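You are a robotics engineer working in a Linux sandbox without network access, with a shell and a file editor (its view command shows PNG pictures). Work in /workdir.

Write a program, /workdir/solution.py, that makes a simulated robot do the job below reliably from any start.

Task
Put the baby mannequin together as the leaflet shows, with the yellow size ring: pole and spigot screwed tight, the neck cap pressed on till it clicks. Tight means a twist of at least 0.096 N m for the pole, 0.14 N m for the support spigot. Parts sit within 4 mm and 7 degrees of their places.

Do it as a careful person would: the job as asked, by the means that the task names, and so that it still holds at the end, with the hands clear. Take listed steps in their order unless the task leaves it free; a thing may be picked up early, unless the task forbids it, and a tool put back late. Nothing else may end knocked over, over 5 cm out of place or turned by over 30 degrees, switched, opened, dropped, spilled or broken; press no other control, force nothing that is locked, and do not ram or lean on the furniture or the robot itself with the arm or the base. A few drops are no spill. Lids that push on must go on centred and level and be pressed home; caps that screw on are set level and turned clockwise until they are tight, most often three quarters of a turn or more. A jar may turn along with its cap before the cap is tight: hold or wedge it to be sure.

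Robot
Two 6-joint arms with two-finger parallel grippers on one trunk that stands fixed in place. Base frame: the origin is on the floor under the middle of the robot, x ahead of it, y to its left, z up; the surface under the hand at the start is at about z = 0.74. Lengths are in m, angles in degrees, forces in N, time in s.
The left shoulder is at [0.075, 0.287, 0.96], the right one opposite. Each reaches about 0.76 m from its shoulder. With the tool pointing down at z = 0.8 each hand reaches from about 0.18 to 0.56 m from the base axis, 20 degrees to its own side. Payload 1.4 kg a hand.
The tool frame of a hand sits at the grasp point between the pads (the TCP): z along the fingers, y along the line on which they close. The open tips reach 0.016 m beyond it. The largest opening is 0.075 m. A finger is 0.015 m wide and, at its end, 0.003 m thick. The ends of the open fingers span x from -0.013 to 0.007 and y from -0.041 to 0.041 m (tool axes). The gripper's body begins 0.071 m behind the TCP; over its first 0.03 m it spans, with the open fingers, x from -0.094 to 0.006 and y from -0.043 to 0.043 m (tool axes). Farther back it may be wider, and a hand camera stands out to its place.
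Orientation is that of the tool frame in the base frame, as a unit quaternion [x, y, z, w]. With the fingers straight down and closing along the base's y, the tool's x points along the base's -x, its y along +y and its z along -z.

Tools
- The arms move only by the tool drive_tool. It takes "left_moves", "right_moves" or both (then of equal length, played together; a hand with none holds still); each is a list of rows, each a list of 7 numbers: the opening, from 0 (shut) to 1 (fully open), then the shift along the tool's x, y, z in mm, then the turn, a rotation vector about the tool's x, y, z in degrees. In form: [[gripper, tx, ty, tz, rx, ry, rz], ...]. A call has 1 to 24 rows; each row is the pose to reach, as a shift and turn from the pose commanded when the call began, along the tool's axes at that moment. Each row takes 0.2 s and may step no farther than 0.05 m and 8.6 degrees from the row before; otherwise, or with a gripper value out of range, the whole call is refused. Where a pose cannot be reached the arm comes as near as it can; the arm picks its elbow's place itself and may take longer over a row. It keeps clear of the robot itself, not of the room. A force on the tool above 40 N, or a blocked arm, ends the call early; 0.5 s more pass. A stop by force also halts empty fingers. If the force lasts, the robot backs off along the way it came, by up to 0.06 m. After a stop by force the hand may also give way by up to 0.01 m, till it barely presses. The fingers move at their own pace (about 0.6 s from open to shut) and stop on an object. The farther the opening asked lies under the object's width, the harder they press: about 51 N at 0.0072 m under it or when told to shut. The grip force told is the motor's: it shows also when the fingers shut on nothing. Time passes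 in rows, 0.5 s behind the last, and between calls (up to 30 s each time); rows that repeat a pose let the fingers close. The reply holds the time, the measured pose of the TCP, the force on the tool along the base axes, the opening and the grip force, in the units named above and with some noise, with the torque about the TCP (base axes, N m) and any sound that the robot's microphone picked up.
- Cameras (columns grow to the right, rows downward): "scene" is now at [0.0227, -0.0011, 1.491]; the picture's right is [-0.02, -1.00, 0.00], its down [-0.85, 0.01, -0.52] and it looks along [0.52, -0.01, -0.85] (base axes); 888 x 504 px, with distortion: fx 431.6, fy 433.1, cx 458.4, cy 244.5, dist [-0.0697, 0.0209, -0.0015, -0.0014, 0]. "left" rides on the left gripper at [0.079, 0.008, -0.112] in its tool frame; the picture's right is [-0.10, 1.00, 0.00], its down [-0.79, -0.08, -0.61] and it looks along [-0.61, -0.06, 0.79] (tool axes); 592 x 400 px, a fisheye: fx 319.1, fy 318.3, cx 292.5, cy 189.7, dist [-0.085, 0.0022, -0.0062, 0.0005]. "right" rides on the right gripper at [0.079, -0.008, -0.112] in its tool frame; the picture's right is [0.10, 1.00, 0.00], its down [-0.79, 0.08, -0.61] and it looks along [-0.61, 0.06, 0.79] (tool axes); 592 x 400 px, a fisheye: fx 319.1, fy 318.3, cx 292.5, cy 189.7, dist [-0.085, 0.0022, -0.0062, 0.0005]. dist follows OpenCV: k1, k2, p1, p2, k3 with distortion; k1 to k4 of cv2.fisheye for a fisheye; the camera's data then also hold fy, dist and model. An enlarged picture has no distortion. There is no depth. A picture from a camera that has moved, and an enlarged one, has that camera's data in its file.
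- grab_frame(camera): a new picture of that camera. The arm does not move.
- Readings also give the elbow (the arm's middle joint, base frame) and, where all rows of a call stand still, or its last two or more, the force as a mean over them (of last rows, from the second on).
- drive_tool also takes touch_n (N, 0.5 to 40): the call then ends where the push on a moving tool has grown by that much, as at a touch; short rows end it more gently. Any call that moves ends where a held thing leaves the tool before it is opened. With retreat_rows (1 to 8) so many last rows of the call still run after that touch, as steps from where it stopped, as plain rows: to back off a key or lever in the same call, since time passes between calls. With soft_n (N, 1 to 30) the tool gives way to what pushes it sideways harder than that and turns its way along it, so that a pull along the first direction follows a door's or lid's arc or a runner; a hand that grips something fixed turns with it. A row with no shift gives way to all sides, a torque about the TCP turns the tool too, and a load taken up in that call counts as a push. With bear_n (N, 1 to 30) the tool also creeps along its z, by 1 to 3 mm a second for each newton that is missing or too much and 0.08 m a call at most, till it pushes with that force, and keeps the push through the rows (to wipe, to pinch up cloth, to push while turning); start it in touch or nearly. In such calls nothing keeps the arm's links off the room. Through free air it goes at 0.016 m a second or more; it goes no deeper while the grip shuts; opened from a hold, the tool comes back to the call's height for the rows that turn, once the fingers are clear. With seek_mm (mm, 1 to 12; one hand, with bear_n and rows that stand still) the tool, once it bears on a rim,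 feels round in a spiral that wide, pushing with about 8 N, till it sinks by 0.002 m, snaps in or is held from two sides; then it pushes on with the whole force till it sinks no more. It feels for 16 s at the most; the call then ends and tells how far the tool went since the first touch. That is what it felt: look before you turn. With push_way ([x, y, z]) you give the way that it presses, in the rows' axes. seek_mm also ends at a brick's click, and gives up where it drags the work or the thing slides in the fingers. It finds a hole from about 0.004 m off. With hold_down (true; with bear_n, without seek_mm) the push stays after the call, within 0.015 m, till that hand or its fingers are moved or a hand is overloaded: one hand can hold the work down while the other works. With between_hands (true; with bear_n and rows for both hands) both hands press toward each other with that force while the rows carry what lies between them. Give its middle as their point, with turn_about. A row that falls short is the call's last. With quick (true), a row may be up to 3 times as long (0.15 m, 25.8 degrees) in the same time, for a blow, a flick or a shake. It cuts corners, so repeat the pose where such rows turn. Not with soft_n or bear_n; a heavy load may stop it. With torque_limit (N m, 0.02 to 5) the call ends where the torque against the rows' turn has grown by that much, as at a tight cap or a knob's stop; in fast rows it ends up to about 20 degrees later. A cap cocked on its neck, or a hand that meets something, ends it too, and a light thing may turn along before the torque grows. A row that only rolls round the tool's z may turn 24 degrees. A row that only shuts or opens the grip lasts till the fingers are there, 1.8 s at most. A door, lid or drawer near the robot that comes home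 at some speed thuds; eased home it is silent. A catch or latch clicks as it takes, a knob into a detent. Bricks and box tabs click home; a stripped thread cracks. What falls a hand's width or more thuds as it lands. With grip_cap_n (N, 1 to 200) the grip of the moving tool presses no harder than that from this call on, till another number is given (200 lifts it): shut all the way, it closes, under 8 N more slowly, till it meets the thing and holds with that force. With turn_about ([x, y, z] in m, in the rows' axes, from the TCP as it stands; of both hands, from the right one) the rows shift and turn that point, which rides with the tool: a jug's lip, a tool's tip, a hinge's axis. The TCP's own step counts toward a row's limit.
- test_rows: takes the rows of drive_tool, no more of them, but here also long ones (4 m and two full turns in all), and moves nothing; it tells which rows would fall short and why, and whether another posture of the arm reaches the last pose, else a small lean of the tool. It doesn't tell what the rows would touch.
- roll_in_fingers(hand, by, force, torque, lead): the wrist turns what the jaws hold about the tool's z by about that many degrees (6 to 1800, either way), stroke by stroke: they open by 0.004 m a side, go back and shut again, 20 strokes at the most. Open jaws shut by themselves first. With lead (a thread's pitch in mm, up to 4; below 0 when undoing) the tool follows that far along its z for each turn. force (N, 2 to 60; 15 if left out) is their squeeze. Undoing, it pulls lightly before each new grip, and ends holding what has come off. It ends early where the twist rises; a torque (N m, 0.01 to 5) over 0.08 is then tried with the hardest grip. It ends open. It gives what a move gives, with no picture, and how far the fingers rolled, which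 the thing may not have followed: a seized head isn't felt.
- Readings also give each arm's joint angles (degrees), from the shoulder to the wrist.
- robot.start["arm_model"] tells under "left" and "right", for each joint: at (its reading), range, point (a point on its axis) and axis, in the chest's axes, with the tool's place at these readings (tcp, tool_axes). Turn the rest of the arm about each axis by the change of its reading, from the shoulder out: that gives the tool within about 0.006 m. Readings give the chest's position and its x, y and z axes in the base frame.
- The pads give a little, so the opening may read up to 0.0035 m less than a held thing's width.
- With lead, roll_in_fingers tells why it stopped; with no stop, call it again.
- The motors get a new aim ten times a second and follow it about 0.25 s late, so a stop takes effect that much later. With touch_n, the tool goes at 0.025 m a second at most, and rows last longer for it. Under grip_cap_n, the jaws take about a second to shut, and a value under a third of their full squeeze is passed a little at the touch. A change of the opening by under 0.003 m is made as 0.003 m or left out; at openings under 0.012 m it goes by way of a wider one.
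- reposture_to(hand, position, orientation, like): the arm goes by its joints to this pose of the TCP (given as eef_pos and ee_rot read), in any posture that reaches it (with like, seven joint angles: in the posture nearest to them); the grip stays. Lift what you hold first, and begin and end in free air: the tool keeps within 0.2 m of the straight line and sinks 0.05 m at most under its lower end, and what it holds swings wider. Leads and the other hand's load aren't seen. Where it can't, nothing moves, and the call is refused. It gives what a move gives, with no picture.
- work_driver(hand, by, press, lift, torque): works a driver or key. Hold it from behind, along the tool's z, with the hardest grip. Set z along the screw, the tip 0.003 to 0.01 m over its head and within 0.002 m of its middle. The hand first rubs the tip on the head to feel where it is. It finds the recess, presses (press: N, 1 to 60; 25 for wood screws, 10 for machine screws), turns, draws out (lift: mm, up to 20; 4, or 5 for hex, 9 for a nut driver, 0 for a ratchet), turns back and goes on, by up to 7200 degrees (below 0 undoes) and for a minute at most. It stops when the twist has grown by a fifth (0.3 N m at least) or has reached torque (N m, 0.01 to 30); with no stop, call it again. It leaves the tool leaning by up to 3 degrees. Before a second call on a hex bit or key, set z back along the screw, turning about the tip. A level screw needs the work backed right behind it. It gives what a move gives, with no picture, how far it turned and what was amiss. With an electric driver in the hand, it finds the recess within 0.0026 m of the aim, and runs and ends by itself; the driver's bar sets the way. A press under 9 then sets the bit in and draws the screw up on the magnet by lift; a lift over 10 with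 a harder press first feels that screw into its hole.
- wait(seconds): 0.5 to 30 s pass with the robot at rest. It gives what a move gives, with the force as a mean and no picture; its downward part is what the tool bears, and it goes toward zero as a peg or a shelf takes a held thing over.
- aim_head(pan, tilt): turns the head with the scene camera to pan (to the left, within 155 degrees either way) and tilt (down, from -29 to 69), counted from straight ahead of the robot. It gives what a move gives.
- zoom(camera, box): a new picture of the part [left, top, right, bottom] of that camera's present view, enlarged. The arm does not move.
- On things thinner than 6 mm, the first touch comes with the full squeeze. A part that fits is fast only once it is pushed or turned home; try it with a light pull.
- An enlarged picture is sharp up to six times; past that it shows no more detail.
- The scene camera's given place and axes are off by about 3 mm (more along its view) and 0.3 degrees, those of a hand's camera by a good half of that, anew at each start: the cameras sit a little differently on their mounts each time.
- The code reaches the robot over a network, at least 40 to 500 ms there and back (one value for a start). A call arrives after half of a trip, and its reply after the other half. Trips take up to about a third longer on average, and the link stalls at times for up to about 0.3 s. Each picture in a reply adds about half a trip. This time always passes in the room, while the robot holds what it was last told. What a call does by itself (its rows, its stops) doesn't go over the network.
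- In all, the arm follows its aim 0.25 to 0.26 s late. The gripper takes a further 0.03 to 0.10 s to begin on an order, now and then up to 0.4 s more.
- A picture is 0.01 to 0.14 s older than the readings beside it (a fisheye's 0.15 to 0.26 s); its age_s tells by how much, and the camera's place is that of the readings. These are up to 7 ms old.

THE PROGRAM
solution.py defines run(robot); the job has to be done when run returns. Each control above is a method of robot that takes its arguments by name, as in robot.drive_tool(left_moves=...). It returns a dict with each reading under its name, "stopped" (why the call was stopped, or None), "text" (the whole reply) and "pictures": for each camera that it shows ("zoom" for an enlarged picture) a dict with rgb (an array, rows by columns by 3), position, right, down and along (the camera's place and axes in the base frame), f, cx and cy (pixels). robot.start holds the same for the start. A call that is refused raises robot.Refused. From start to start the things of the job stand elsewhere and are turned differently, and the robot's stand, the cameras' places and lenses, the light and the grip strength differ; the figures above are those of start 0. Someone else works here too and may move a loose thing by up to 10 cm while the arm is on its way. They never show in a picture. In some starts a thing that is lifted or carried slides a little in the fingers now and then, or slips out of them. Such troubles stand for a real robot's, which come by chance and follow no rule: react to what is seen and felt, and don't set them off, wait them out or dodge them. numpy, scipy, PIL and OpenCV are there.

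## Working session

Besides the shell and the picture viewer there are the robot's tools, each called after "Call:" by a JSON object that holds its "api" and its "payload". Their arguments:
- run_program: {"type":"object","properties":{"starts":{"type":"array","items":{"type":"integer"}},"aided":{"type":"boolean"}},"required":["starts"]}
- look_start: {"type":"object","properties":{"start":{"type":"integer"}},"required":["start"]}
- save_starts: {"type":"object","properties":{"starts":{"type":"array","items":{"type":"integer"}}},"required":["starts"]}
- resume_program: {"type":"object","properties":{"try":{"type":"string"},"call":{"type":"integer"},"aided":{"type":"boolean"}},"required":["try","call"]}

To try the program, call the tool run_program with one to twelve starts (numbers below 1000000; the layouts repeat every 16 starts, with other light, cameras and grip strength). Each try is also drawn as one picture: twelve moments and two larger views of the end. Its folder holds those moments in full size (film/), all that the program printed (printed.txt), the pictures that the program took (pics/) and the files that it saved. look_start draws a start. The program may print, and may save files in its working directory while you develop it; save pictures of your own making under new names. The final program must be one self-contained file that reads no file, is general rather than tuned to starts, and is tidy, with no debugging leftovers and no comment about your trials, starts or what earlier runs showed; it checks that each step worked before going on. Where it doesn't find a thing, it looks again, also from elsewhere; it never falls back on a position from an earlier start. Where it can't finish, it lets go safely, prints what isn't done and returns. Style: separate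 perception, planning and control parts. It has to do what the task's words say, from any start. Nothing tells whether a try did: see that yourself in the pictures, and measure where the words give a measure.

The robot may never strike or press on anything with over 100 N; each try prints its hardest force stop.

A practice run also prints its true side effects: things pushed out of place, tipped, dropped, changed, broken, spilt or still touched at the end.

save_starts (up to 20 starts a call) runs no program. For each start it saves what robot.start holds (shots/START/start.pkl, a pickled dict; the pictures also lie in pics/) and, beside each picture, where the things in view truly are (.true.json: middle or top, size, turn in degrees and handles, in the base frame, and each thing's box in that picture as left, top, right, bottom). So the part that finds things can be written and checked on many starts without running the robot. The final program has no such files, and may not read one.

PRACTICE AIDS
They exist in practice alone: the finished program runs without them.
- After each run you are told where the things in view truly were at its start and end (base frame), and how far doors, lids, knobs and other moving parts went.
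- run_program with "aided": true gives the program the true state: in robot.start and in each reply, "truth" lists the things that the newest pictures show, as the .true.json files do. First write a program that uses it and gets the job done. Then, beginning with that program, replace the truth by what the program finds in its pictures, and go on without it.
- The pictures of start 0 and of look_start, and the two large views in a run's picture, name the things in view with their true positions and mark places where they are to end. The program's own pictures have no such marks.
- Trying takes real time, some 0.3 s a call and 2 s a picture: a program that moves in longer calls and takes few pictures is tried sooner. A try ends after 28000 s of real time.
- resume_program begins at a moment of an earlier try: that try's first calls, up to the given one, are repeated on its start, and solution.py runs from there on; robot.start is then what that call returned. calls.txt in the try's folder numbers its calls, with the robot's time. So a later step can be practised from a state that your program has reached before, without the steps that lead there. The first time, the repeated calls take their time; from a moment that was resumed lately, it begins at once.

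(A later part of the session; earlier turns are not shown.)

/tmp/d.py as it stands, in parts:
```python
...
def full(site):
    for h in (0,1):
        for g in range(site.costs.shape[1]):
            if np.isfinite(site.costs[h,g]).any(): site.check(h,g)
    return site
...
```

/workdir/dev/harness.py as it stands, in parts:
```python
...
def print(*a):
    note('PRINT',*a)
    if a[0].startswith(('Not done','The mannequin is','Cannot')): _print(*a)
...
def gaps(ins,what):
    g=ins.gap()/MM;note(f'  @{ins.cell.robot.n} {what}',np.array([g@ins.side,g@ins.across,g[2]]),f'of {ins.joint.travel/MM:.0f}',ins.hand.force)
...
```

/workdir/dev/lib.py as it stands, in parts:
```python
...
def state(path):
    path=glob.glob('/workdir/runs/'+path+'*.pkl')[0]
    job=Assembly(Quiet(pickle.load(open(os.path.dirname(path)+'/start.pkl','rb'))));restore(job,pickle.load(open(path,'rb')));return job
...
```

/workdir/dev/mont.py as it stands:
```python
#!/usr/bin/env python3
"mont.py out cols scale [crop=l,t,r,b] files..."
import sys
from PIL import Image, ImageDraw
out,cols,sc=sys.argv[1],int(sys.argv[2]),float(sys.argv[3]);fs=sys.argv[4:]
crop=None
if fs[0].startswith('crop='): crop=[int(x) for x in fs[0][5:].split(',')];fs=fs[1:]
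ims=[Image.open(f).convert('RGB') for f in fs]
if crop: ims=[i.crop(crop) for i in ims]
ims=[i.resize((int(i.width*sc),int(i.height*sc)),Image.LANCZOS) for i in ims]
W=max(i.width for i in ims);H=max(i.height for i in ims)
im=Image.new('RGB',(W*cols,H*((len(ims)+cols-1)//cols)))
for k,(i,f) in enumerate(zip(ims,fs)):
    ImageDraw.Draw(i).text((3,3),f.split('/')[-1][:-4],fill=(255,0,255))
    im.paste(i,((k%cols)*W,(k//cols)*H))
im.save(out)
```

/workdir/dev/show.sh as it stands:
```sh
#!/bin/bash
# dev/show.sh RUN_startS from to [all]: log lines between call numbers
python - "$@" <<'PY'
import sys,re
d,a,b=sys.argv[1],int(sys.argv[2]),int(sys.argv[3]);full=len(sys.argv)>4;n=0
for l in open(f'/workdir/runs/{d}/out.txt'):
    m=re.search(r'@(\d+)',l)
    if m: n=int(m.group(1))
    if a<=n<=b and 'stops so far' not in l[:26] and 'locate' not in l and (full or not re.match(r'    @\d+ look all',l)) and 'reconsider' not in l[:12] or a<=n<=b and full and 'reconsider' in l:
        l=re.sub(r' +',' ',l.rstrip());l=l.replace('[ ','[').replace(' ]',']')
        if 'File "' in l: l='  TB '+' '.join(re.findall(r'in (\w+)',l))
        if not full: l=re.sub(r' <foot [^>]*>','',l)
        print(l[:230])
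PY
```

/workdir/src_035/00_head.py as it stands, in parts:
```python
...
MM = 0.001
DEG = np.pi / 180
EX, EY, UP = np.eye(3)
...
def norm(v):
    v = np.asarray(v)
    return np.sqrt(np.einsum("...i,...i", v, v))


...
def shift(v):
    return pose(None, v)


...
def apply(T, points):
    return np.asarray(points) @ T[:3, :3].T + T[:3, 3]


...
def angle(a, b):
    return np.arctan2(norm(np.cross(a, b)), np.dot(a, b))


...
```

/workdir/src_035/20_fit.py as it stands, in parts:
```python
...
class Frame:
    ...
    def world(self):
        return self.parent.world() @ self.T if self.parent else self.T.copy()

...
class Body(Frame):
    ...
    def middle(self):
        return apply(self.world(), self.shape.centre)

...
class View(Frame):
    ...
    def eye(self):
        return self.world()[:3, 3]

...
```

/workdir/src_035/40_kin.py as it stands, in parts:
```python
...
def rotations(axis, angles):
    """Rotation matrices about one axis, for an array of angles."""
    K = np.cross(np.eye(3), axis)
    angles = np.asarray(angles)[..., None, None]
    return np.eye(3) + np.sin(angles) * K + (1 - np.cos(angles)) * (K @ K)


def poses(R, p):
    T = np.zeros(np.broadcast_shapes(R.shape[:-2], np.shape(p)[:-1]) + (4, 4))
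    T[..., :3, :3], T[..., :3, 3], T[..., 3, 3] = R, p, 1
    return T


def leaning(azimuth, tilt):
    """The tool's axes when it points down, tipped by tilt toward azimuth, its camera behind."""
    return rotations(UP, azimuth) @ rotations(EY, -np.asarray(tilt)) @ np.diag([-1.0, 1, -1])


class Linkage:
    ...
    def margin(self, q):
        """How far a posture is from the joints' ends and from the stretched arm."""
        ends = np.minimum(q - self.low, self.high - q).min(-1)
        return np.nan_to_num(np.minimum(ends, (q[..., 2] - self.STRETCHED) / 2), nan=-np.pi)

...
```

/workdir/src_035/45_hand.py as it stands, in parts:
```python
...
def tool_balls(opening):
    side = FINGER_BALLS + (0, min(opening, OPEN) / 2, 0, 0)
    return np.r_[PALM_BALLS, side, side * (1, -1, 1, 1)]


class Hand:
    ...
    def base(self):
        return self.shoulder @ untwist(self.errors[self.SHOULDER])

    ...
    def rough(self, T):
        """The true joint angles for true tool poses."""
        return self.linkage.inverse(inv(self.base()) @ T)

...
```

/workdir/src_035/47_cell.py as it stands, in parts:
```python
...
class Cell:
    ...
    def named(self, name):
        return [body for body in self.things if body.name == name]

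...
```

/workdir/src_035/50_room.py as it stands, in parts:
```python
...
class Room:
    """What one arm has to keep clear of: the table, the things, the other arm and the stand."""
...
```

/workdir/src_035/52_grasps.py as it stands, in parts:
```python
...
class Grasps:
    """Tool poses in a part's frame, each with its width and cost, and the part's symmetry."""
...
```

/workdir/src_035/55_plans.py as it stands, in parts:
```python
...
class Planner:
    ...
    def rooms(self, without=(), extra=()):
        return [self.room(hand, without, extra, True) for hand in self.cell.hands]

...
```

```bash
cd /workdir; export OMP_NUM_THREADS=1 OPENBLAS_NUM_THREADS=1; cat > dev/brute.py <<'E'
import sys;sys.path.insert(0,'/workdir/dev')
from lib import *
def brute(job,body,points,N=60000,opening=.06,without=()):
    pl=job.planner;rng=np.random.default_rng(0);W=body.world();axis=W[:3,2]
    for room in pl.rooms([body,*without]):
        h=room.hand;rad=body.middle()-h.base()[:3,3];az0=np.arctan2(rad[1],rad[0])
        az,tilt,roll=az0+rng.uniform(-1.6,1.6,N),rng.uniform(0,100*DEG,N),rng.uniform(-2.2,2.2,N)
        R=leaning(az,tilt)@rotations(UP,roll);k=rng.integers(len(points),size=N);P=apply(W,np.array(points)*MM)[k];depth=rng.uniform(3,13,N)*MM
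        T=poses(R,P)@poses(np.eye(3),np.c_[np.full(N,MM),np.zeros(N),-depth])
        st=np.stack([T@shift(UP*-b) for b in Grasps.BACKS]+[shift(UP*.04)@T],1)
        act=h.rough(st);m=h.margin(act).min(1);ok=np.flatnonzero(m>2*DEG)
        low,gap=(a.min(1) for a in room.gaps(act[ok],tool_balls(opening)))
        own=Room(h,room.table,[body]).gaps(act[ok,:3],tool_balls(opening))[1].min(1)
        mis=np.degrees(np.arcsin(np.abs(R[ok,:,1]@axis)))
        good=(low>.5*MM)&(gap>1.5*MM)&(own>MM)
        print(h.name,'r',norm(rad[:2]).round(3),'reach',len(ok),'table',(low>.5*MM).sum(),'room',((low>.5*MM)&(gap>1.5*MM)).sum(),'all',good.sum())
        idx=np.flatnonzero(good);idx=idx[np.argsort(mis[idx])]
        for i in idx[::max(1,len(idx)//12)][:12]:
            j=ok[i];print('  pt',points[k[j]],'az %.0f tilt %.0f roll %.0f depth %.0f margin %.0f gap %.1f own %.1f mis %.0f toaxis %.0f'%((az[j]-az0)/DEG,tilt[j]/DEG,roll[j]/DEG,depth[j]/MM,m[j]/DEG,gap[i]/MM,own[i]/MM,mis[i],angle(R[j,:,2],-axis)/DEG), 'y in part',(R[j,:,1]@W[:3,:3]).round(2))
if __name__=='__main__':
    job=state('035_start88/state_0880');b=[b for b in job.cell.named('arm') if b.parent is None][0];print(b.world())
    brute(job,b,[(27,0,25),(29,0,17),(31,0,0),(37,0,-20),(42,0,-40),(50,0,-70)],opening=.07)
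    job=state('035_start94/state_0278');b=job.cell.named('spigot')[0];print(b.world())
    brute(job,b,[(0,0,10),(0,0,20),(0,0,30),(0,0,40)],opening=.05)
    brute(job,b,[(0,0,10),(0,0,20),(0,0,30),(0,0,40)],opening=.05,without=job.cell.named('arm')+job.cell.named('waist'))
E
python dev/brute.py
```

```text
[[ 0.83   0.555 -0.048  0.669]
 [-0.554  0.832  0.033 -0.247]
 [ 0.058 -0.001  0.998  0.844]
 [ 0.     0.     0.     1.   ]]
left r 0.843 reach 0 table 0 room 0 all 0
right r 0.632 reach 18222 table 15417 room 1167 all 430
  pt (29, 0, 17) az -12 tilt 40 roll -2 depth 6 margin 7 gap 4.3 own 10.1 mis 0 toaxis 37 y in part [-0.45  0.89  0.  ]
  pt (31, 0, 0) az -14 tilt 67 roll 1 depth 12 margin 34 gap 3.8 own 9.5 mis 3 toaxis 64 y in part [-0.39  0.92  0.05]
  pt (27, 0, 25) az -12 tilt 39 roll 6 depth 10 margin 4 gap 2.6 own 9.8 mis 5 toaxis 36 y in part [-0.35  0.93  0.09]
  pt (27, 0, 25) az -18 tilt 43 roll -13 depth 4 margin 8 gap 6.9 own 10.7 mis 7 toaxis 40 y in part [-0.49  0.86 -0.13]
  pt (31, 0, 0) az -13 tilt 68 roll 9 depth 10 margin 34 gap 3.8 own 7.9 mis 9 toaxis 65 y in part [-0.35  0.92  0.16]
  pt (27, 0, 25) az -8 tilt 47 roll -19 depth 10 margin 18 gap 10.0 own 11.5 mis 12 toaxis 44 y in part [-0.67  0.71 -0.2 ]
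  pt (29, 0, 17) az -6 tilt 79 roll 13 depth 7 margin 30 gap 6.2 own 6.6 mis 14 toaxis 76 y in part [-0.46  0.85  0.25]
  pt (29, 0, 17) az 10 tilt 49 roll 22 depth 4 margin 19 gap 6.3 own 3.4 mis 18 toaxis 47 y in part [-0.5   0.81  0.31]
  pt (27, 0, 25) az -34 tilt 54 roll -29 depth 8 margin 14 gap 3.5 own 6.4 mis 22 toaxis 51 y in part [-0.36  0.86 -0.37]
  pt (31, 0, 0) az 4 tilt 51 roll 31 depth 12 margin 24 gap 1.9 own 2.9 mis 24 toaxis 48 y in part [-0.31  0.86  0.41]
  pt (27, 0, 25) az -25 tilt 66 roll -33 depth 8 margin 28 gap 1.9 own 4.4 mis 28 toaxis 63 y in part [-0.42  0.78 -0.47]
  pt (31, 0, 0) az -23 tilt 46 roll -55 depth 8 margin 13 gap 3.3 own 7.8 mis 33 toaxis 43 y in part [-0.73  0.42 -0.54]
[[-0.48  -0.87   0.114  0.665]
 [ 0.01   0.124  0.992 -0.071]
 [-0.877  0.477 -0.051  0.754]
 [ 0.     0.     0.     1.   ]]
left r 0.7 reach 10452 table 32 room 13 all 0
right r 0.665 reach 15355 table 203 room 2 all 2
  pt (0, 0, 10) az 44 tilt 55 roll -9 depth 12 margin 6 gap 2.7 own 10.1 mis 13 toaxis 144 y in part [0.56 0.8  0.22]
  pt (0, 0, 20) az 43 tilt 54 roll -6 depth 12 margin 4 gap 4.1 own 7.4 mis 15 toaxis 143 y in part [0.53 0.81 0.25]
left r 0.7 reach 10452 table 32 room 31 all 1
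  pt (0, 0, 10) az -14 tilt 54 roll 14 depth 11 margin 3 gap 9.5 own 1.6 mis 42 toaxis 62 y in part [-0.54 -0.51  0.67]
right r 0.665 reach 15355 table 203 room 10 all 2
  pt (0, 0, 10) az 44 tilt 55 roll -9 depth 12 margin 6 gap 2.7 own 10.1 mis 13 toaxis 144 y in part [0.56 0.8  0.22]
  pt (0, 0, 20) az 43 tilt 54 roll -6 depth 12 margin 4 gap 4.1 own 7.4 mis 15 toaxis 143 y in part [0.53 0.81 0.25]
```

```bash
cd /workdir
dev/show.sh 035_start86 100 440 all | cut -c1-175 | grep -v '^ @[0-9]* look\* all' | head -130
```

```text
 @100 slid 0 [0.36 0.05 -12.62] of 12 [-1.9 0.7 10.1]
 @104 look all 0.75 l0.9 cover [0.82, 0.64, 0.0] n150 d0.1/0.6 <cover [395 165 756] y24 t0 err [0.1 -1.6 0.8] t0> foot [0.78, 0.5, 0.78] n168 d0.6/0.3 <foot [395 166 756] y-84
 @104 look all 0.74 l0.9 cover [0.81, 0.64, 0.0] n150 d0.8/0.5 <cover [395 165 756] y24 t0 err [0.1 -1.6 0.8] t0> foot [0.79, 0.61, 0.78] n316 d0.6/0.2 <foot [395 166 756] y-8
 align 0.72 [0.72]
 @104 seen True [0.09 0.3 -11.23] of 12 [-3.1 1.1 4.5]
 @109 look all 0.78 l0.6 cover [0.76, 0.85] n77 d0.9/1.6 <cover [395 165 756] y24 t0 err [0.6 -2.1 0.1] t1> foot [0.78, 0.79] n245 d0.6/0.1 <foot [395 166 756] y-84 t0 err [0.
 @109 look all 0.78 l0.6 cover [0.76, 0.86] n75 d0.8/1.2 <cover [395 165 756] y24 t0 err [0.4 -2. 0.1] t1> foot [0.78, 0.8] n244 d0.6/0.2 <foot [395 166 756] y-84 t0 err [0.4 
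 align 0.77 [0.77]
 seat True 0.79 1.21 <cover [395 165 756] y24 t0 err [0.4 -2. 0.9] t1> <foot [395 166 756] y-84 t0 err [0.4 -2.4 1.] t0>
===== pole1 @109 sim 224 real 479 cpu 62
plan pole @116 cpu64 0.38 ['l w18 t35'] True [395 163 767]
 @120 look all 0.75 l1.3
 reconsider [0.0, 0.0, 0.0, 0.0, 0.0, 0.0, 0.0, 0.0, 0.0, 0.0, 0.0, 0.0, 0.0] 0.0 [0.0] <pole [385 15 749] y162 t90 err [-0.9 -0.6 3.3] t84> <pole [385 15 749] y162 t90 err [0
 @121 look all 0.73 l0.1 pole [0.58, 0.56] n35 d4.3/4.7 <pole [385 15 749] y162 t90 err [0.1 -0.4 1.7] t80>
 @124 look DENIED all 0.69 l1.1 pole [0.31, 0.33] n17 d0.5/0.5 <pole [385 15 749] y162 t90 err [-0.2 -0.3 5.6] t80>
 trimmed [-0.39 -0.16 -0.1 6.07 -0.53 -0.36]
 width 16.8 18.0 60.3
 @133 look DENIED all 0.65 l1.2 pole [0.34, 0.0, 0.17] n21 d1.3/0.6 <pole [386 20 789] y161 t90 err [2.1 0.5 6.3] t81>
plan pole @133 cpu73 0.52 ['l w19 t32'] True [395 163 767]
 @137 look all 0.75 l2.3 pole [0.67, 0.61, 0.0] n40 d2.5/1.2 <pole [393 166 815] y168 t179 err [0.2 -2.5 10.9] t1> foot [0.84, 0.75, 0.0] n177 d0.7/1.4 <foot [395 166 756] y-8
 @141 look all 0.76 l0.8 pole [0.71, 0.63] n42 d0.4/0.4 <pole [398 159 801] y168 t180 err [0.6 -2.4 12.2] t0> foot [0.84, 0.75] n160 d0.2/0.2 <foot [395 166 756] y-84 t0 err [
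 @141 hover [-5.71 4.81 6.78] of 6 [0.2 -1.1 -1.9]
 @153 look all 0.76 l0.2 pole [0.68, 0.66] n41 d0.3/0.5 <pole [399 160 804] y168 t179 err [-0.1 -2.4 12.] t1> foot [0.85, 0.74] n166 d0.1/0.2 <foot [395 166 756] y-84 t0 err [
 @153 hover [-6.27 3.65 9.56] of 6 [0.9 -1.4 -1.6]
 @162 look all 0.75 l0.7 pole [0.66, 0.66] n40 d0.1/0.2 <pole [398 160 805] y168 t179 err [0.2 -2.7 11.7] t1> foot [0.83, 0.75] n164 d0.1/0.0 <foot [395 166 756] y-84 t0 err [
 @162 hover [-5.61 4. 10.28] of 6 [-1. 1.6 -0.9]
 @171 lowered [-5.89 1.76 1.19] of 6 [1.3 -0.6 2.1]
 @175 look all 0.75 l0.6 pole [0.66, 0.65, 0.0] n41 d0.2/0.3 <pole [399 160 810] y167 t177 err [-0. -2.3 12.2] t2> foot [0.84, 0.74, 0.0] n159 d0.1/0.8 <foot [395 166 756] y-8
 @180 look all 0.76 l0.2 pole [0.67, 0.65] n41 d0.2/0.1 <pole [398 161 806] y167 t179 err [-0.1 -2.5 12.1] t1> foot [0.84, 0.77] n161 d0.1/0.2 <foot [395 166 756] y-84 t0 err 
 @180 hover [-4.81 2.92 11.7] of 6 [-0.1 1.5 -0.1]
 @185 look all 0.76 l0.7 pole [0.67, 0.67] n42 d0.1/0.2 <pole [398 159 804] y167 t179 err [-0.4 -1.9 12.2] t1> foot [0.84, 0.74] n163 d0.1/0.1 <foot [395 166 756] y-84 t0 err 
 @185 hover [-5.48 4.69 9.99] of 6 [0.8 0.2 -1.1]
 @189 look all 0.76 l0.1 pole [0.66, 0.69] n42 d0.1/0.3 <pole [398 160 805] y167 t179 err [-0.2 -2.5 12.1] t1> foot [0.84, 0.76] n166 d0.0/0.0 <foot [395 166 756] y-84 t0 err 
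 @189 hover [-5.46 4.24 10.65] of 6 [0.8 -1.2 -1.6]
 @192 lowered [-5.4 2.93 -0.13] of 6 [0.6 0.1 4.]
 @196 look all 0.75 l0.2 pole [0.67, 0.65, 0.0] n41 d0.1/0.3 <pole [398 160 810] y166 t178 err [-0.3 -2.7 11.9] t2> foot [0.83, 0.79, 0.0] n159 d0.1/0.6 <foot [395 166 756] y-
 @201 look all 0.77 l0.3 pole [0.67, 0.67] n41 d0.1/0.1 <pole [398 163 806] y166 t179 err [0.4 -2.1 12.] t1> foot [0.84, 0.8] n160 d0.1/0.0 <foot [395 166 756] y-84 t0 err [-0
 @201 hover [-4.49 0.55 11.63] of 6 [0.2 1.4 0.8]
 @212 look all 0.75 l1.4 pole [0.68, 0.66] n41 d0.1/0.1 <pole [399 162 806] y166 t179 err [0. -2.3 12.] t1> foot [0.84, 0.78] n161 d0.2/0.0 <foot [395 166 756] y-84 t0 err [-0
 @212 hover [-5.91 1.7 11.61] of 6 [-0.6 1.5 -0.3]
 @216 look all 0.76 l0.6 pole [0.68, 0.67] n41 d0.0/0.1 <pole [398 160 805] y165 t179 err [0.3 -1.8 12.2] t1> foot [0.83, 0.78] n166 d0.2/0.1 <foot [395 166 756] y-84 t0 err [
 @216 hover [-5.71 3.14 11.01] of 6 [-0.3 -0.4 -1.8]
 @219 lowered [-6.38 0.88 1.06] of 6 [2.1 -0.8 2.1]
 @223 look all 0.75 l0.9 pole [0.68, 0.66, 0.0] n41 d0.1/0.4 <pole [399 161 811] y164 t177 err [-0.1 -2.8 11.8] t3> foot [0.83, 0.77, 0.0] n162 d0.1/0.8 <foot [395 166 756] y-
 @228 look all 0.76 l0.8 pole [0.67, 0.67] n41 d0.1/0.1 <pole [398 162 806] y164 t178 err [0.4 -2.7 11.9] t1> foot [0.84, 0.77] n160 d0.1/0.1 <foot [395 166 756] y-84 t0 err [
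 @228 hover [-5.24 1.66 11.58] of 6 [-1.3 1. -1.]
 @240 look all 0.75 l0.4 pole [0.65, 0.67] n40 d0.1/0.1 <pole [398 162 806] y164 t178 err [0.3 -2.6 11.9] t2> foot [0.83, 0.74] n154 d0.1/0.1 <foot [395 166 756] y-84 t0 err [
 @240 hover [-5.46 1.5 11.63] of 6 [0.6 -0.8 -1.]
 @244 look all 0.76 l0.5 pole [0.68, 0.69] n42 d0.0/0.1 <pole [398 160 805] y163 t178 err [-0.5 -2.6 12.] t2> foot [0.83, 0.77] n157 d0.1/0.2 <foot [395 166 756] y-84 t0 err [
 @244 hover [-5.4 3.81 10.67] of 6 [-0.2 1.7 -1.]
 @247 lowered [-5.46 3.65 -0.14] of 6 [1.5 0.2 4.7]
PRINT The pole: the pole does not go on.
  TB do run
===== trouble @248 sim 440 real 808 cpu 88
 @252 look all 0.73 l0.5 pole [0.68, 0.0, 0.62] n43 d0.1/1.0 <pole [398 158 811] y162 t176 err [-0.6 -2.3 12.] t3>
 put down [-1.71 -1.5 1.62 -8.34 0.25 -7.04]
===== pole1 @262 sim 472 real 850 cpu 91
plan pole @267 cpu92 0.21 ['l w18 t46'] True [394 164 767]
 @271 look all 0.79 l1.6
 reconsider [-0.0, -0.0, 0.0, 0.0, 0.0, 0.0, 0.0, 0.0, 0.0, 0.0, 0.0, 0.0, 0.0, 0.0] 0.0 [] <pole [349 -94 749] y-150 t90 err [-8.2 6.2 2.] t91> <pole [349 -94 749] y-150 t90 
 @272 look all 0.78 l0.1 pole [0.68, 0.0] n22 d4.8/1.0 <pole [349 -94 749] y-150 t90 err [-4.7 6.9 -0.6] t90>
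 @275 look all 0.80 l1.6 pole [0.69, 0.0] n24 d0.6/0.2 <pole [349 -94 749] y-150 t90 err [-4.6 6.7 -0.4] t90>
 trimmed [-0. 0.27 -0.36 0.37 -1.69 -1.2]
 width 17.1 18.0 60.0
 @281 look all 0.76 l0.6 pole [0.66, 0.0, 0.59] n41 d1.0/0.9 <pole [349 -94 789] y-150 t90 err [-5.4 7.9 0.7] t90>
plan pole @281 cpu97 0.18 ['l w19 t45'] True [394 164 767]
 @286 look all 0.73 l0.3 pole [0.71, 0.54, 0.0] n40 d1.6/0.8 <pole [395 168 815] y-166 t179 err [0.4 -2.7 13.] t1> foot [0.81, 0.73, 0.56] n185 d0.6/0.5 <foot [395 166 756] y-
 @291 look all 0.76 l0.7 pole [0.72, 0.56] n41 d0.1/0.1 <pole [398 164 806] y-167 t179 err [1. -3.4 13.3] t1> foot [0.82, 0.84] n183 d0.0/0.1 <foot [395 166 756] y-84 t0 err [
 @291 hover [-4.57 0.73 12.75] of 6 [-1.3 0.1 1.5]
 @296 look all 0.75 l0.6 pole [0.69, 0.54] n39 d0.2/0.2 <pole [399 161 806] y-167 t179 err [0.9 -3.2 13.] t1> foot [0.81, 0.83] n181 d0.1/0.1 <foot [395 166 756] y-84 t0 err [
 @296 hover [-6.5 3.29 12.54] of 6 [-0.6 1.3 -1.3]
 @299 lowered [-6.87 1.1 0.98] of 6 [-1.5 0.5 4.2]
 @303 look all 0.74 l0.6 pole [0.68, 0.52, 0.0] n38 d0.4/0.7 <pole [399 162 808] y-168 t177 err [0.7 -3.4 14.2] t3> foot [0.81, 0.84, 0.5] n188 d0.3/0.3 <foot [395 166 756] y-
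 @308 look all 0.75 l0.4 pole [0.69, 0.51] n38 d0.1/0.4 <pole [398 163 806] y-168 t179 err [0.3 -3.4 13.8] t1> foot [0.81, 0.84] n185 d0.0/0.0 <foot [395 166 756] y-84 t0 err 
 @308 hover [-4.25 1.58 13.2] of 6 [-0.5 -1.5 2.]
 @319 look all 0.75 l0.6 pole [0.67, 0.52] n38 d0.2/0.3 <pole [399 160 805] y-168 t179 err [0.4 -3.2 13.9] t1> foot [0.81, 0.83] n186 d0.1/0.1 <foot [395 166 756] y-84 t0 err 
 @319 hover [-6.58 4.15 12.36] of 6 [-1.2 0.6 -1.5]
 @322 lowered [-6. 2.2 1.18] of 6 [-2.8 -0.3 4.8]
 @326 look all 0.74 l0.7 pole [0.66, 0.51, 0.0] n38 d0.1/0.3 <pole [398 161 810] y-169 t177 err [0.7 -3.7 13.7] t3> foot [0.82, 0.84, 0.45] n190 d0.1/0.4 <foot [395 166 756] y
 @331 look all 0.75 l0.8 pole [0.68, 0.53] n39 d0.2/0.3 <pole [400 161 801] y-169 t179 err [0.2 -3.3 13.5] t1> foot [0.82, 0.83] n187 d0.0/0.0 <foot [395 166 756] y-84 t0 err 
 @331 hover [-6.97 3.28 7.82] of 6 [0. -0.1 -1.4]
 @343 look all 0.76 l0.2 pole [0.68, 0.54] n40 d0.1/0.1 <pole [400 161 801] y-168 t179 err [0.4 -2.5 13.9] t1> foot [0.82, 0.82] n186 d0.1/0.0 <foot [395 166 756] y-84 t0 err 
 @343 hover [-7.21 2.44 8.23] of 6 [0.2 0.5 -0.1]
 @355 look all 0.76 l1.2 pole [0.69, 0.54] n40 d0.0/0.2 <pole [400 163 803] y-168 t178 err [0.6 -3.7 13.3] t2> foot [0.82, 0.83] n183 d0.1/0.0 <foot [395 166 756] y-84 t0 err 
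 @355 hover [-7.48 1.59 9.62] of 6 [0. 0.1 -1.5]
 @368 lowered [-6.96 -0.06 0.93] of 6 [-2.1 0.5 5.3]
 @372 look all 0.73 l0.8 pole [0.68, 0.42, 0.0] n36 d1.2/0.9 <pole [399 162 810] y-169 t177 err [0.3 -3.7 14.8] t3> foot [0.81, 0.78, 0.4] n183 d0.1/0.1 <foot [395 166 756] y-
 @377 look all 0.75 l0.7 pole [0.71, 0.46] n37 d0.2/0.3 <pole [401 162 802] y-169 t179 err [-0.2 -3.3 14.8] t1> foot [0.81, 0.81] n181 d0.0/0.2 <foot [395 166 756] y-84 t0 err
 @377 hover [-7.48 1.29 8.8] of 6 [-1.1 -0.5 -1.2]
 @389 look all 0.76 l0.5 pole [0.68, 0.51] n38 d0.1/0.2 <pole [398 160 801] y-170 t179 err [0.6 -3.5 14.] t1> foot [0.82, 0.83] n190 d0.1/0.2 <foot [395 166 756] y-84 t0 err [
 @389 hover [-6.15 4.31 8.07] of 6 [0.3 1.6 -0.6]
 @401 look all 0.75 l0.2 pole [0.68, 0.53] n39 d0.1/0.2 <pole [399 161 802] y-170 t178 err [-0. -3.6 13.7] t2> foot [0.82, 0.77] n182 d0.1/0.1 <foot [395 166 756] y-84 t0 err 
 @401 hover [-6.9 3.06 8.76] of 6 [-0.7 0.1 -2.]
 @414 lowered [-6.56 1.62 1.2] of 6 [-1.8 0.2 5.]
PRINT The pole: the pole does not go on.
  TB do run
===== trouble @415 sim 705 real 1201 cpu 115
 @419 look all 0.73 l0.4 pole [0.65, 0.0, 0.56] n39 d0.2/1.4 <pole [398 161 811] y-171 t176 err [0.4 -3.8 13.7] t4>
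 put down [-1.58 0.5 -3.1 8.28 14.75 -3.67]
===== pole1 @429 sim 740 real 1243 cpu 120
plan pole @434 cpu121 0.31 ['r w18 t33'] True [394 164 767]
 @438 look all 0.83 r4.5
 reconsider [0.38, 0.0, 0.61, 0.33, 0.19, 0.11, 0.0, 0.11, 0.0, 0.0] 0.81 [0.38, 0.33] <pole [368 -191 749] y-150 t90 err [-4.6 6.8 2.1] t93> <pole [368 -191 749] y-150 t90 er
plan pole @439 cpu123 3.62 ['r w18 t24'] True [394 164 767]
```

```bash
cd /workdir; ls runs/035_start86/*.jpg | sed -n 8,24p; python dev/mont.py /tmp/m.png 1 0.75 runs/035_start86/0124_pole_wide.jpg runs/035_start86/0133_pole_wide.jpg runs/035_start86/0281_pole.jpg; cat src/20_fit.py | sed -n 1,314p
```

```text
runs/035_start86/0075_cover.jpg
runs/035_start86/0086_cover.jpg
runs/035_start86/0090_cover_foot.jpg
runs/035_start86/0094_cover_foot.jpg
runs/035_start86/0104_cover_foot.jpg
runs/035_start86/0109_cover_foot.jpg
runs/035_start86/0120_.jpg
runs/035_start86/0121_pole.jpg
runs/035_start86/0124_pole.jpg
runs/035_start86/0124_pole_wide.jpg
runs/035_start86/0133_pole.jpg
runs/035_start86/0133_pole_wide.jpg
runs/035_start86/0137_pole_foot.jpg
runs/035_start86/0137_pole_foot_wide.jpg
runs/035_start86/0141_pole_foot.jpg
runs/035_start86/0141_pole_foot_wide.jpg
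runs/035_start86/0153_pole_foot.jpg

# ======================================================================================
# Perception: fitting shapes to the edges in pictures
# ======================================================================================

# Usual colour of each material as (warmth = log R/B, log brightness), the table's being zero.
TONES = np.array([(0, 0), (0.7, 0.25), (1.5, -0.1), (2.0, 0.3), (-0.6, -0.5), (1.15, 0.2),
                  (0.4, -0.8), (0.3, 0.0), (0.45, 0.3), (0.4, -0.3)])


class Frame:
    """A pose, given in a parent frame, that fits may correct."""

    def __init__(self, T, parent=None):
        self.T, self.parent = np.array(T, float), parent

    def chain(self):
        return [self] + (self.parent.chain() if self.parent else [])

    def world(self):
        return self.parent.world() @ self.T if self.parent else self.T.copy()

    def join(self, parent):
        """Stays where it is, but moves with this parent from now on."""
        self.T, self.parent = inv(parent.world()) @ self.world() if parent else self.world(), parent


class Body(Frame):
    def __init__(self, name, shape, T, parent=None):
        super().__init__(T, parent)
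        self.name, self.shape = name, shape
        self.spread = np.diag(np.repeat([2 * MM, 2 * DEG], 3) ** 2)

    def middle(self):
        return apply(self.world(), self.shape.centre)

    def lowest(self):
        return apply(self.world(), self.shape.corners)[:, 2].min()

    def surface(self):
        """Comes up out of the table, where a fit has left it too low."""
        if self.parent is None:
            self.T = shift(UP * max(TABLE_Z - self.lowest(), 0)) @ self.T

    def leeway(self, shifts, turns):
        """The covariance if its middle is so far off along the base's axes (mm), and turned about them."""
        A = np.kron(np.eye(2), self.world()[:3, :3].T)
        A[:3, 3:] = np.cross(self.shape.centre, A[3:, 3:].T).T
        return (A * np.r_[np.ones(3) * shifts * MM, np.ones(3) * turns * DEG] ** 2) @ A.T

    def loosen(self, shifts, turns):
        self.spread = self.leeway(shifts, turns)

    def slack(self):
        """The covariance of how a touch may move it: on its host, on the table, or in the fingers."""
        if isinstance(self.parent, Body):
            return self.leeway(*{"hip": (0.4, (0.5, 0.5, 3)), "arm": (1.2, 1.5)}.get(self.name, (0.4, 0.5)))
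        if self.parent is None and self.T[2, 2] > np.cos(DEG) and self.T[2, 3] < TABLE_Z + 2 * MM:
            return self.leeway((2, 2, 0.2), (0.1, 0.1, 2.5))
        return self.leeway(2, 2.5)

    def unsettle(self, scale=1.0):
        self.spread = self.spread + scale ** 2 * self.slack()


def tones_of(rgb):
    """Warmth, brightness, greenness and glare of each pixel."""
    r, g, b = cv2.split(cv2.GaussianBlur(np.log(rgb.astype(np.float32) + 10), (0, 0), 0.6))
    return cv2.merge([r - b, (r + g + b) / 3, g - (r + b) / 2, ((r - 5.52) / 0.04).clip(0, 1)])


class View(Frame):
    """One picture with its lens; the frame is the camera's (x right, y down, z ahead)."""

    def __init__(self, picture, T=None, parent=None):
        super().__init__(self.told(picture) if T is None else T, parent)
        self.f = np.array([picture["f"], picture.get("fy", picture["f"])])
        self.c = np.array([picture["cx"], picture["cy"]])
        self.model, self.dist = picture.get("model"), picture.get("dist")
        self.size = np.array(picture["rgb"].shape[1::-1])
        self.tones, self.screens = tones_of(picture["rgb"]), []

    @staticmethod
    def told(picture):
        axes = np.c_[picture["right"], picture["down"], picture["along"]]
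        return pose(Rotation.from_matrix(axes).as_matrix(), picture["position"])

    def eye(self):
        return self.world()[:3, 3]

    def distort(self, x, y, z):
        k = self.dist
        if self.model == "fisheye":
            r = np.maximum(np.hypot(x, y), 1e-9)
            t = np.minimum(np.arctan2(r, z), 1.35)
            s = t * (1 + t * t * (k[0] + t * t * (k[1] + t * t * (k[2] + t * t * k[3])))) / r
            return np.stack([x * s, y * s], -1)
        z = np.maximum(z, 1e-4)
        a, b = x / z, y / z
        if self.model == "radial":
            r2 = np.minimum(a * a + b * b, 4)
            g = 1 + k[0] * r2 + k[1] * r2 * r2
            a, b = (a * g + 2 * k[2] * a * b + k[3] * (r2 + 2 * a * a),
                    b * g + k[2] * (r2 + 2 * b * b) + 2 * k[3] * a * b)
        return np.stack([a, b], -1)

    def project(self, points):
        local = apply(inv(self.world()), points)
        return self.distort(*np.moveaxis(local, -1, 0)) * self.f + self.c

    def rays(self, pixels):
        goal = (np.asarray(pixels, float) - self.c) / self.f

        def direction(p):
            if self.model != "fisheye":
                return unit(np.concatenate([p, np.ones_like(p[..., :1])], -1))
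            t = norm(p)[..., None]
            return np.concatenate([unit(p) * np.sin(t), np.cos(t)], -1)

        guess = goal.copy()
        for _ in range(8 if self.model else 0):
            guess += goal - self.distort(*np.moveaxis(direction(guess), -1, 0))
        return direction(guess) @ self.world()[:3, :3].T

    def on_level(self, pixels, z):
        rays, eye = self.rays(pixels), self.eye()
        return eye + rays * ((z - eye[2]) / np.minimum(rays[..., 2], -1e-3))[..., None]

    def shows(self, pixels, margin=0):
        inside = ((pixels >= margin) & (pixels <= self.size - 1 - margin)).all(-1)
        return inside & (norm(pixels - self.c) < 290) if self.model == "fisheye" else inside

    def sample(self, pixels):
        return cv2.remap(self.tones, pixels.astype(np.float32), None, cv2.INTER_LINEAR,
                         borderMode=cv2.BORDER_REPLICATE)

    def freeze(self):
        """Stays true to the moment it was taken, wherever the hands go."""
        self.join(None)
        self.screens = [Body(b.name, b.shape, b.world()) for b in self.screens]
        return self

    def sharpen(self, volume, enlargements, f=1400.0):
        """Becomes a sharp view of a volume, pieced together from enlargements of its parts."""
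        local = apply(inv(self.world()), volume)
        spots = local[:, :2] / local[:, 2:] * f
        low, size = spots.min(0), np.ptp(spots, axis=0).astype(int)
        columns, rows = (np.arange(n, dtype=np.float32) + np.float32(a) for n, a in zip(size, low))
        self.tones = np.concatenate([self.sample(self.distort(*np.meshgrid(columns, strip), f) * self.f + self.c)
                                     for strip in np.array_split(rows, 16)])
        self.f, self.c, self.size, self.model = np.full(2, f), -low, size, None
        for picture in enlargements:
            k, tones = f / picture["f"], tones_of(picture["rgb"])
            placing = np.c_[np.eye(2) * k, self.c - k * np.array([picture["cx"], picture["cy"]])]
            plain = cv2.warpAffine(self.tones, placing, tones.shape[1::-1], flags=cv2.WARP_INVERSE_MAP)[::9, ::9]
            tones[..., :3] += np.median((plain - tones[::9, ::9])[plain[..., 1] > 0], 0)[:3]
            cv2.warpAffine(tones, placing, size.tolist(), self.tones, borderMode=cv2.BORDER_TRANSPARENT)


def first_hit(eye, rays, bodies):
    """Depth, material and the body's number (-1: none) for rays from one eye."""
    depth = np.full(len(rays), np.inf)
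    material = np.where(rays[:, 2] < -0.1, TABLE, OTHER)
    owner = np.full(len(rays), -1)
    for number, body in enumerate(bodies):
        back = inv(body.world())
        t, face = body.shape.cast(apply(back, eye), rays @ back[:3, :3].T)
        nearer = t < depth
        depth[nearer], owner[nearer] = t[nearer], number
        material[nearer] = body.shape.material[face[nearer]]
    return depth, material, owner


class Edges:
    """A body's outline in one view, and how much each spot across it looks like that edge."""

    def __init__(self, view, body, scenery, reach, count):
        self.view, self.body, self.reach = view, body, reach
        T, eye = body.world(), view.eye()
        self.scale = view.f[0] / max(norm(body.middle() - eye), 0.05)
        step = max(4 / self.scale, 9 * body.shape.radius / count)
        local, run, crease = body.shape.outline(apply(inv(T), eye), step)
        points = apply(T, local)
        pixels = view.project(points)
        along = unit(view.project(points + run @ T[:3, :3].T * 1e-4) - pixels)
        across = along[:, ::-1] * [1, -1]
        keep = view.shows(pixels, 3)
        local, points, pixels, along, across, crease = (
            a[keep] for a in (local, points, pixels, along, across, crease))
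        self.count = 0
        if not len(local):
            return
        rays = view.rays(np.r_[pixels - 1.5 * across, pixels + 1.5 * across])
        bodies = [body] + [b for b in scenery + view.screens if b is not body]
        depth, material, owner = (a.reshape(2, -1) for a in first_hit(eye, rays, bodies))
        own_depth = norm(points - eye)
        slack = 0.6 * MM + 4 / self.scale
        keep = (depth.max(0) > own_depth - slack) & (owner == 0).any(0)
        keep &= ~((owner > 0) & (depth < own_depth - slack - 2 * MM)).any(0)
        self.local, self.pixels, self.across = local[keep], pixels[keep], across[keep]
        self.material, self.crease = material[:, keep], crease[keep]
        self.count = len(self.local)
        if self.count:
            self._measure(along[keep], float(np.clip(reach * self.scale, 3, 90)))

    def _measure(self, along, reach):
        self.pitch = max(0.5, reach / 24)
        n, w = int(np.ceil(reach / self.pitch)), 3
        marks = np.arange(-n - w, n + w + 1) * self.pitch
        line = self.pixels[:, None] + self.across[:, None] * marks[:, None]
        spread = max(1.0, self.pitch)
        profile = sum(self.view.sample(line + along[:, None] * k * spread) for k in (-2, -1, 0, 1, 2))
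        length = 2 * n + 1
        jump = sum(weight * (profile[:, w + k:w + k + length] - profile[:, w - k:w - k + length])
                   for k, weight in ((1, 0.45), (2, 0.35), (3, 0.2))) / 5
        before, after = self.material
        expected = TONES[after] - TONES[before]
        vague = np.isin(self.material, (STEEL, OTHER)).any(0)
        warm = np.where(vague, np.abs(expected[:, 0]) > 0.8, np.abs(expected[:, 0]) > 0.25)
        light = ~vague & (np.abs(expected[:, 1]) > 0.6)
        size = np.hypot(jump[..., 0], jump[..., 1])
        agreement = (jump[..., :2] * unit(np.sign(expected) * np.c_[warm, 0.7 * light])[:, None]).sum(2)
        strength = np.where((warm | light)[:, None], np.minimum(size, 2 * agreement), size).clip(0)
        full = np.where(warm | light, 0.22, 0.1)[:, None]
        left, mid, right = strength[:, :-2], strength[:, 1:-1], strength[:, 2:]
        peak = (mid >= left) & (mid > right) & self.view.shows(line[:, w + 1:-w - 1], 2)
        between = 0.5 * (left - right) / np.minimum(left - 2 * mid + right, -1e-6)
        score = np.where(peak, mid ** 3 / (mid ** 3 + full ** 3) * (1 + 0.5 * np.minimum(mid, 1)), 0)
        best = np.argsort(-score, axis=1)[:, :5]
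        self.score = np.take_along_axis(score, best, 1)
        self.offset = np.take_along_axis(marks[w + 1:-w - 1] + between.clip(-1, 1) * self.pitch, best, 1)
        self.trust = np.where((self.material == STEEL).any(0) & ~warm, 0.5, 1.0)

    def pull(self, sigma):
        """World points, their gradients, and how far and how surely the edges pull them."""
        points = apply(self.body.world(), self.local)
        pixels = self.view.project(points + np.r_[np.zeros((1, 3)), np.eye(3) * 1e-5][:, None])
        place = ((pixels - self.pixels) * self.across).sum(2)
        gap = self.offset - place[0][:, None]
        likely = self.score * np.exp(-0.5 * (gap / sigma) ** 2)
        total = likely.sum(1) + 1e-12
        self.found = total / (total + 0.15)
        self.gap = (likely * gap).sum(1) / total
        return points, (place[1:] - place[0]).T / 1e-5, self.gap, self.found * self.trust


class Prior:
    """Lets a fit move a frame: spreads along and about its own axes, or a full covariance."""

    def __init__(self, frame, spread, T=None):
        spread = np.asarray(spread, float)
        self.frame, self.T = frame, frame.T.copy() if T is None else T
        self.information = np.diag(spread ** -2.0) if spread.ndim == 1 else np.linalg.inv(spread)

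    def miss(self):
        return twist(inv(self.T) @ self.frame.T)


class Fit:
    """Moves the frames that have priors till the bodies' outlines lie on the views' edges."""

    def __init__(self, views, bodies, priors, scenery=(), reach=8 * MM, count=150, finest=0.8, in_hand=np.inf):
        self.priors = priors
        scenery = list(bodies) + [b for b in scenery if b not in bodies]
        while True:
            self.edges = [Edges(v, b, scenery, min(reach, in_hand) if v.parent in b.chain() else reach, count)
                          for v in views for b in bodies]
            self.edges = [e for e in self.edges if e.count]
            for share in (0.5, 0.5, 0.35, 0.35, 0.25, 0.25, 0.18):
                self._step(share, finest)
            if reach * 0.18 * max([e.scale for e in self.edges] + [0]) < finest:
                break
            reach *= 0.36

    def _step(self, share, finest):
        n = 6 * len(self.priors)
        H, g = np.zeros((n, n)), np.zeros(n)
        for e in self.edges:
            sigma = max(share * e.reach * e.scale, finest)
            points, gradient, gap, weight = e.pull(sigma)
            J = np.zeros((len(points), n))
            for i, prior in enumerate(self.priors):
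                sign = (prior.frame in e.body.chain()) - (prior.frame in e.view.chain())
                if sign:
                    W = prior.frame.world()
                    local = gradient @ W[:3, :3]
                    J[:, 6 * i:6 * i + 6] = sign * np.c_[local, np.cross(apply(inv(W), points), local)]
            weight = weight / (sigma ** 2 + (0.25 * MM * e.scale) ** 2)
            H += (J.T * weight) @ J
            g += J.T @ (weight * gap)
        self.evidence = H.copy()
        for i, prior in enumerate(self.priors):
            span = slice(6 * i, 6 * i + 6)
            H[span, span] += prior.information
            g[span] -= prior.information @ prior.miss()
        self.covariance = np.linalg.inv(H)
        for prior, move in zip(self.priors, (self.covariance @ g).reshape(-1, 6)):
            prior.frame.T = prior.frame.T @ untwist(move)

    def spread_of(self, frame):
        i = 6 * [prior.frame for prior in self.priors].index(frame)
        return self.covariance[i:i + 6, i:i + 6]

    def support(self, body=None, view=None):
        """The share of the visible outline that was found, and how many points that is."""
        chosen = [e for e in self.edges if body in (None, *e.body.chain()) and view in (None, e.view)]
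        found = sum((e.found * e.trust).sum() for e in chosen)
        return found / max(sum(e.trust.sum() for e in chosen), 1), found

    def credit(self, body):
        """The support for a body and what it carries; a middling one where the views show too little of it."""
        shown = sum(e.trust.sum() for e in self.edges if body in (None, *e.body.chain()))
        return self.support(body)[0] if shown > 12 else 0.5
```

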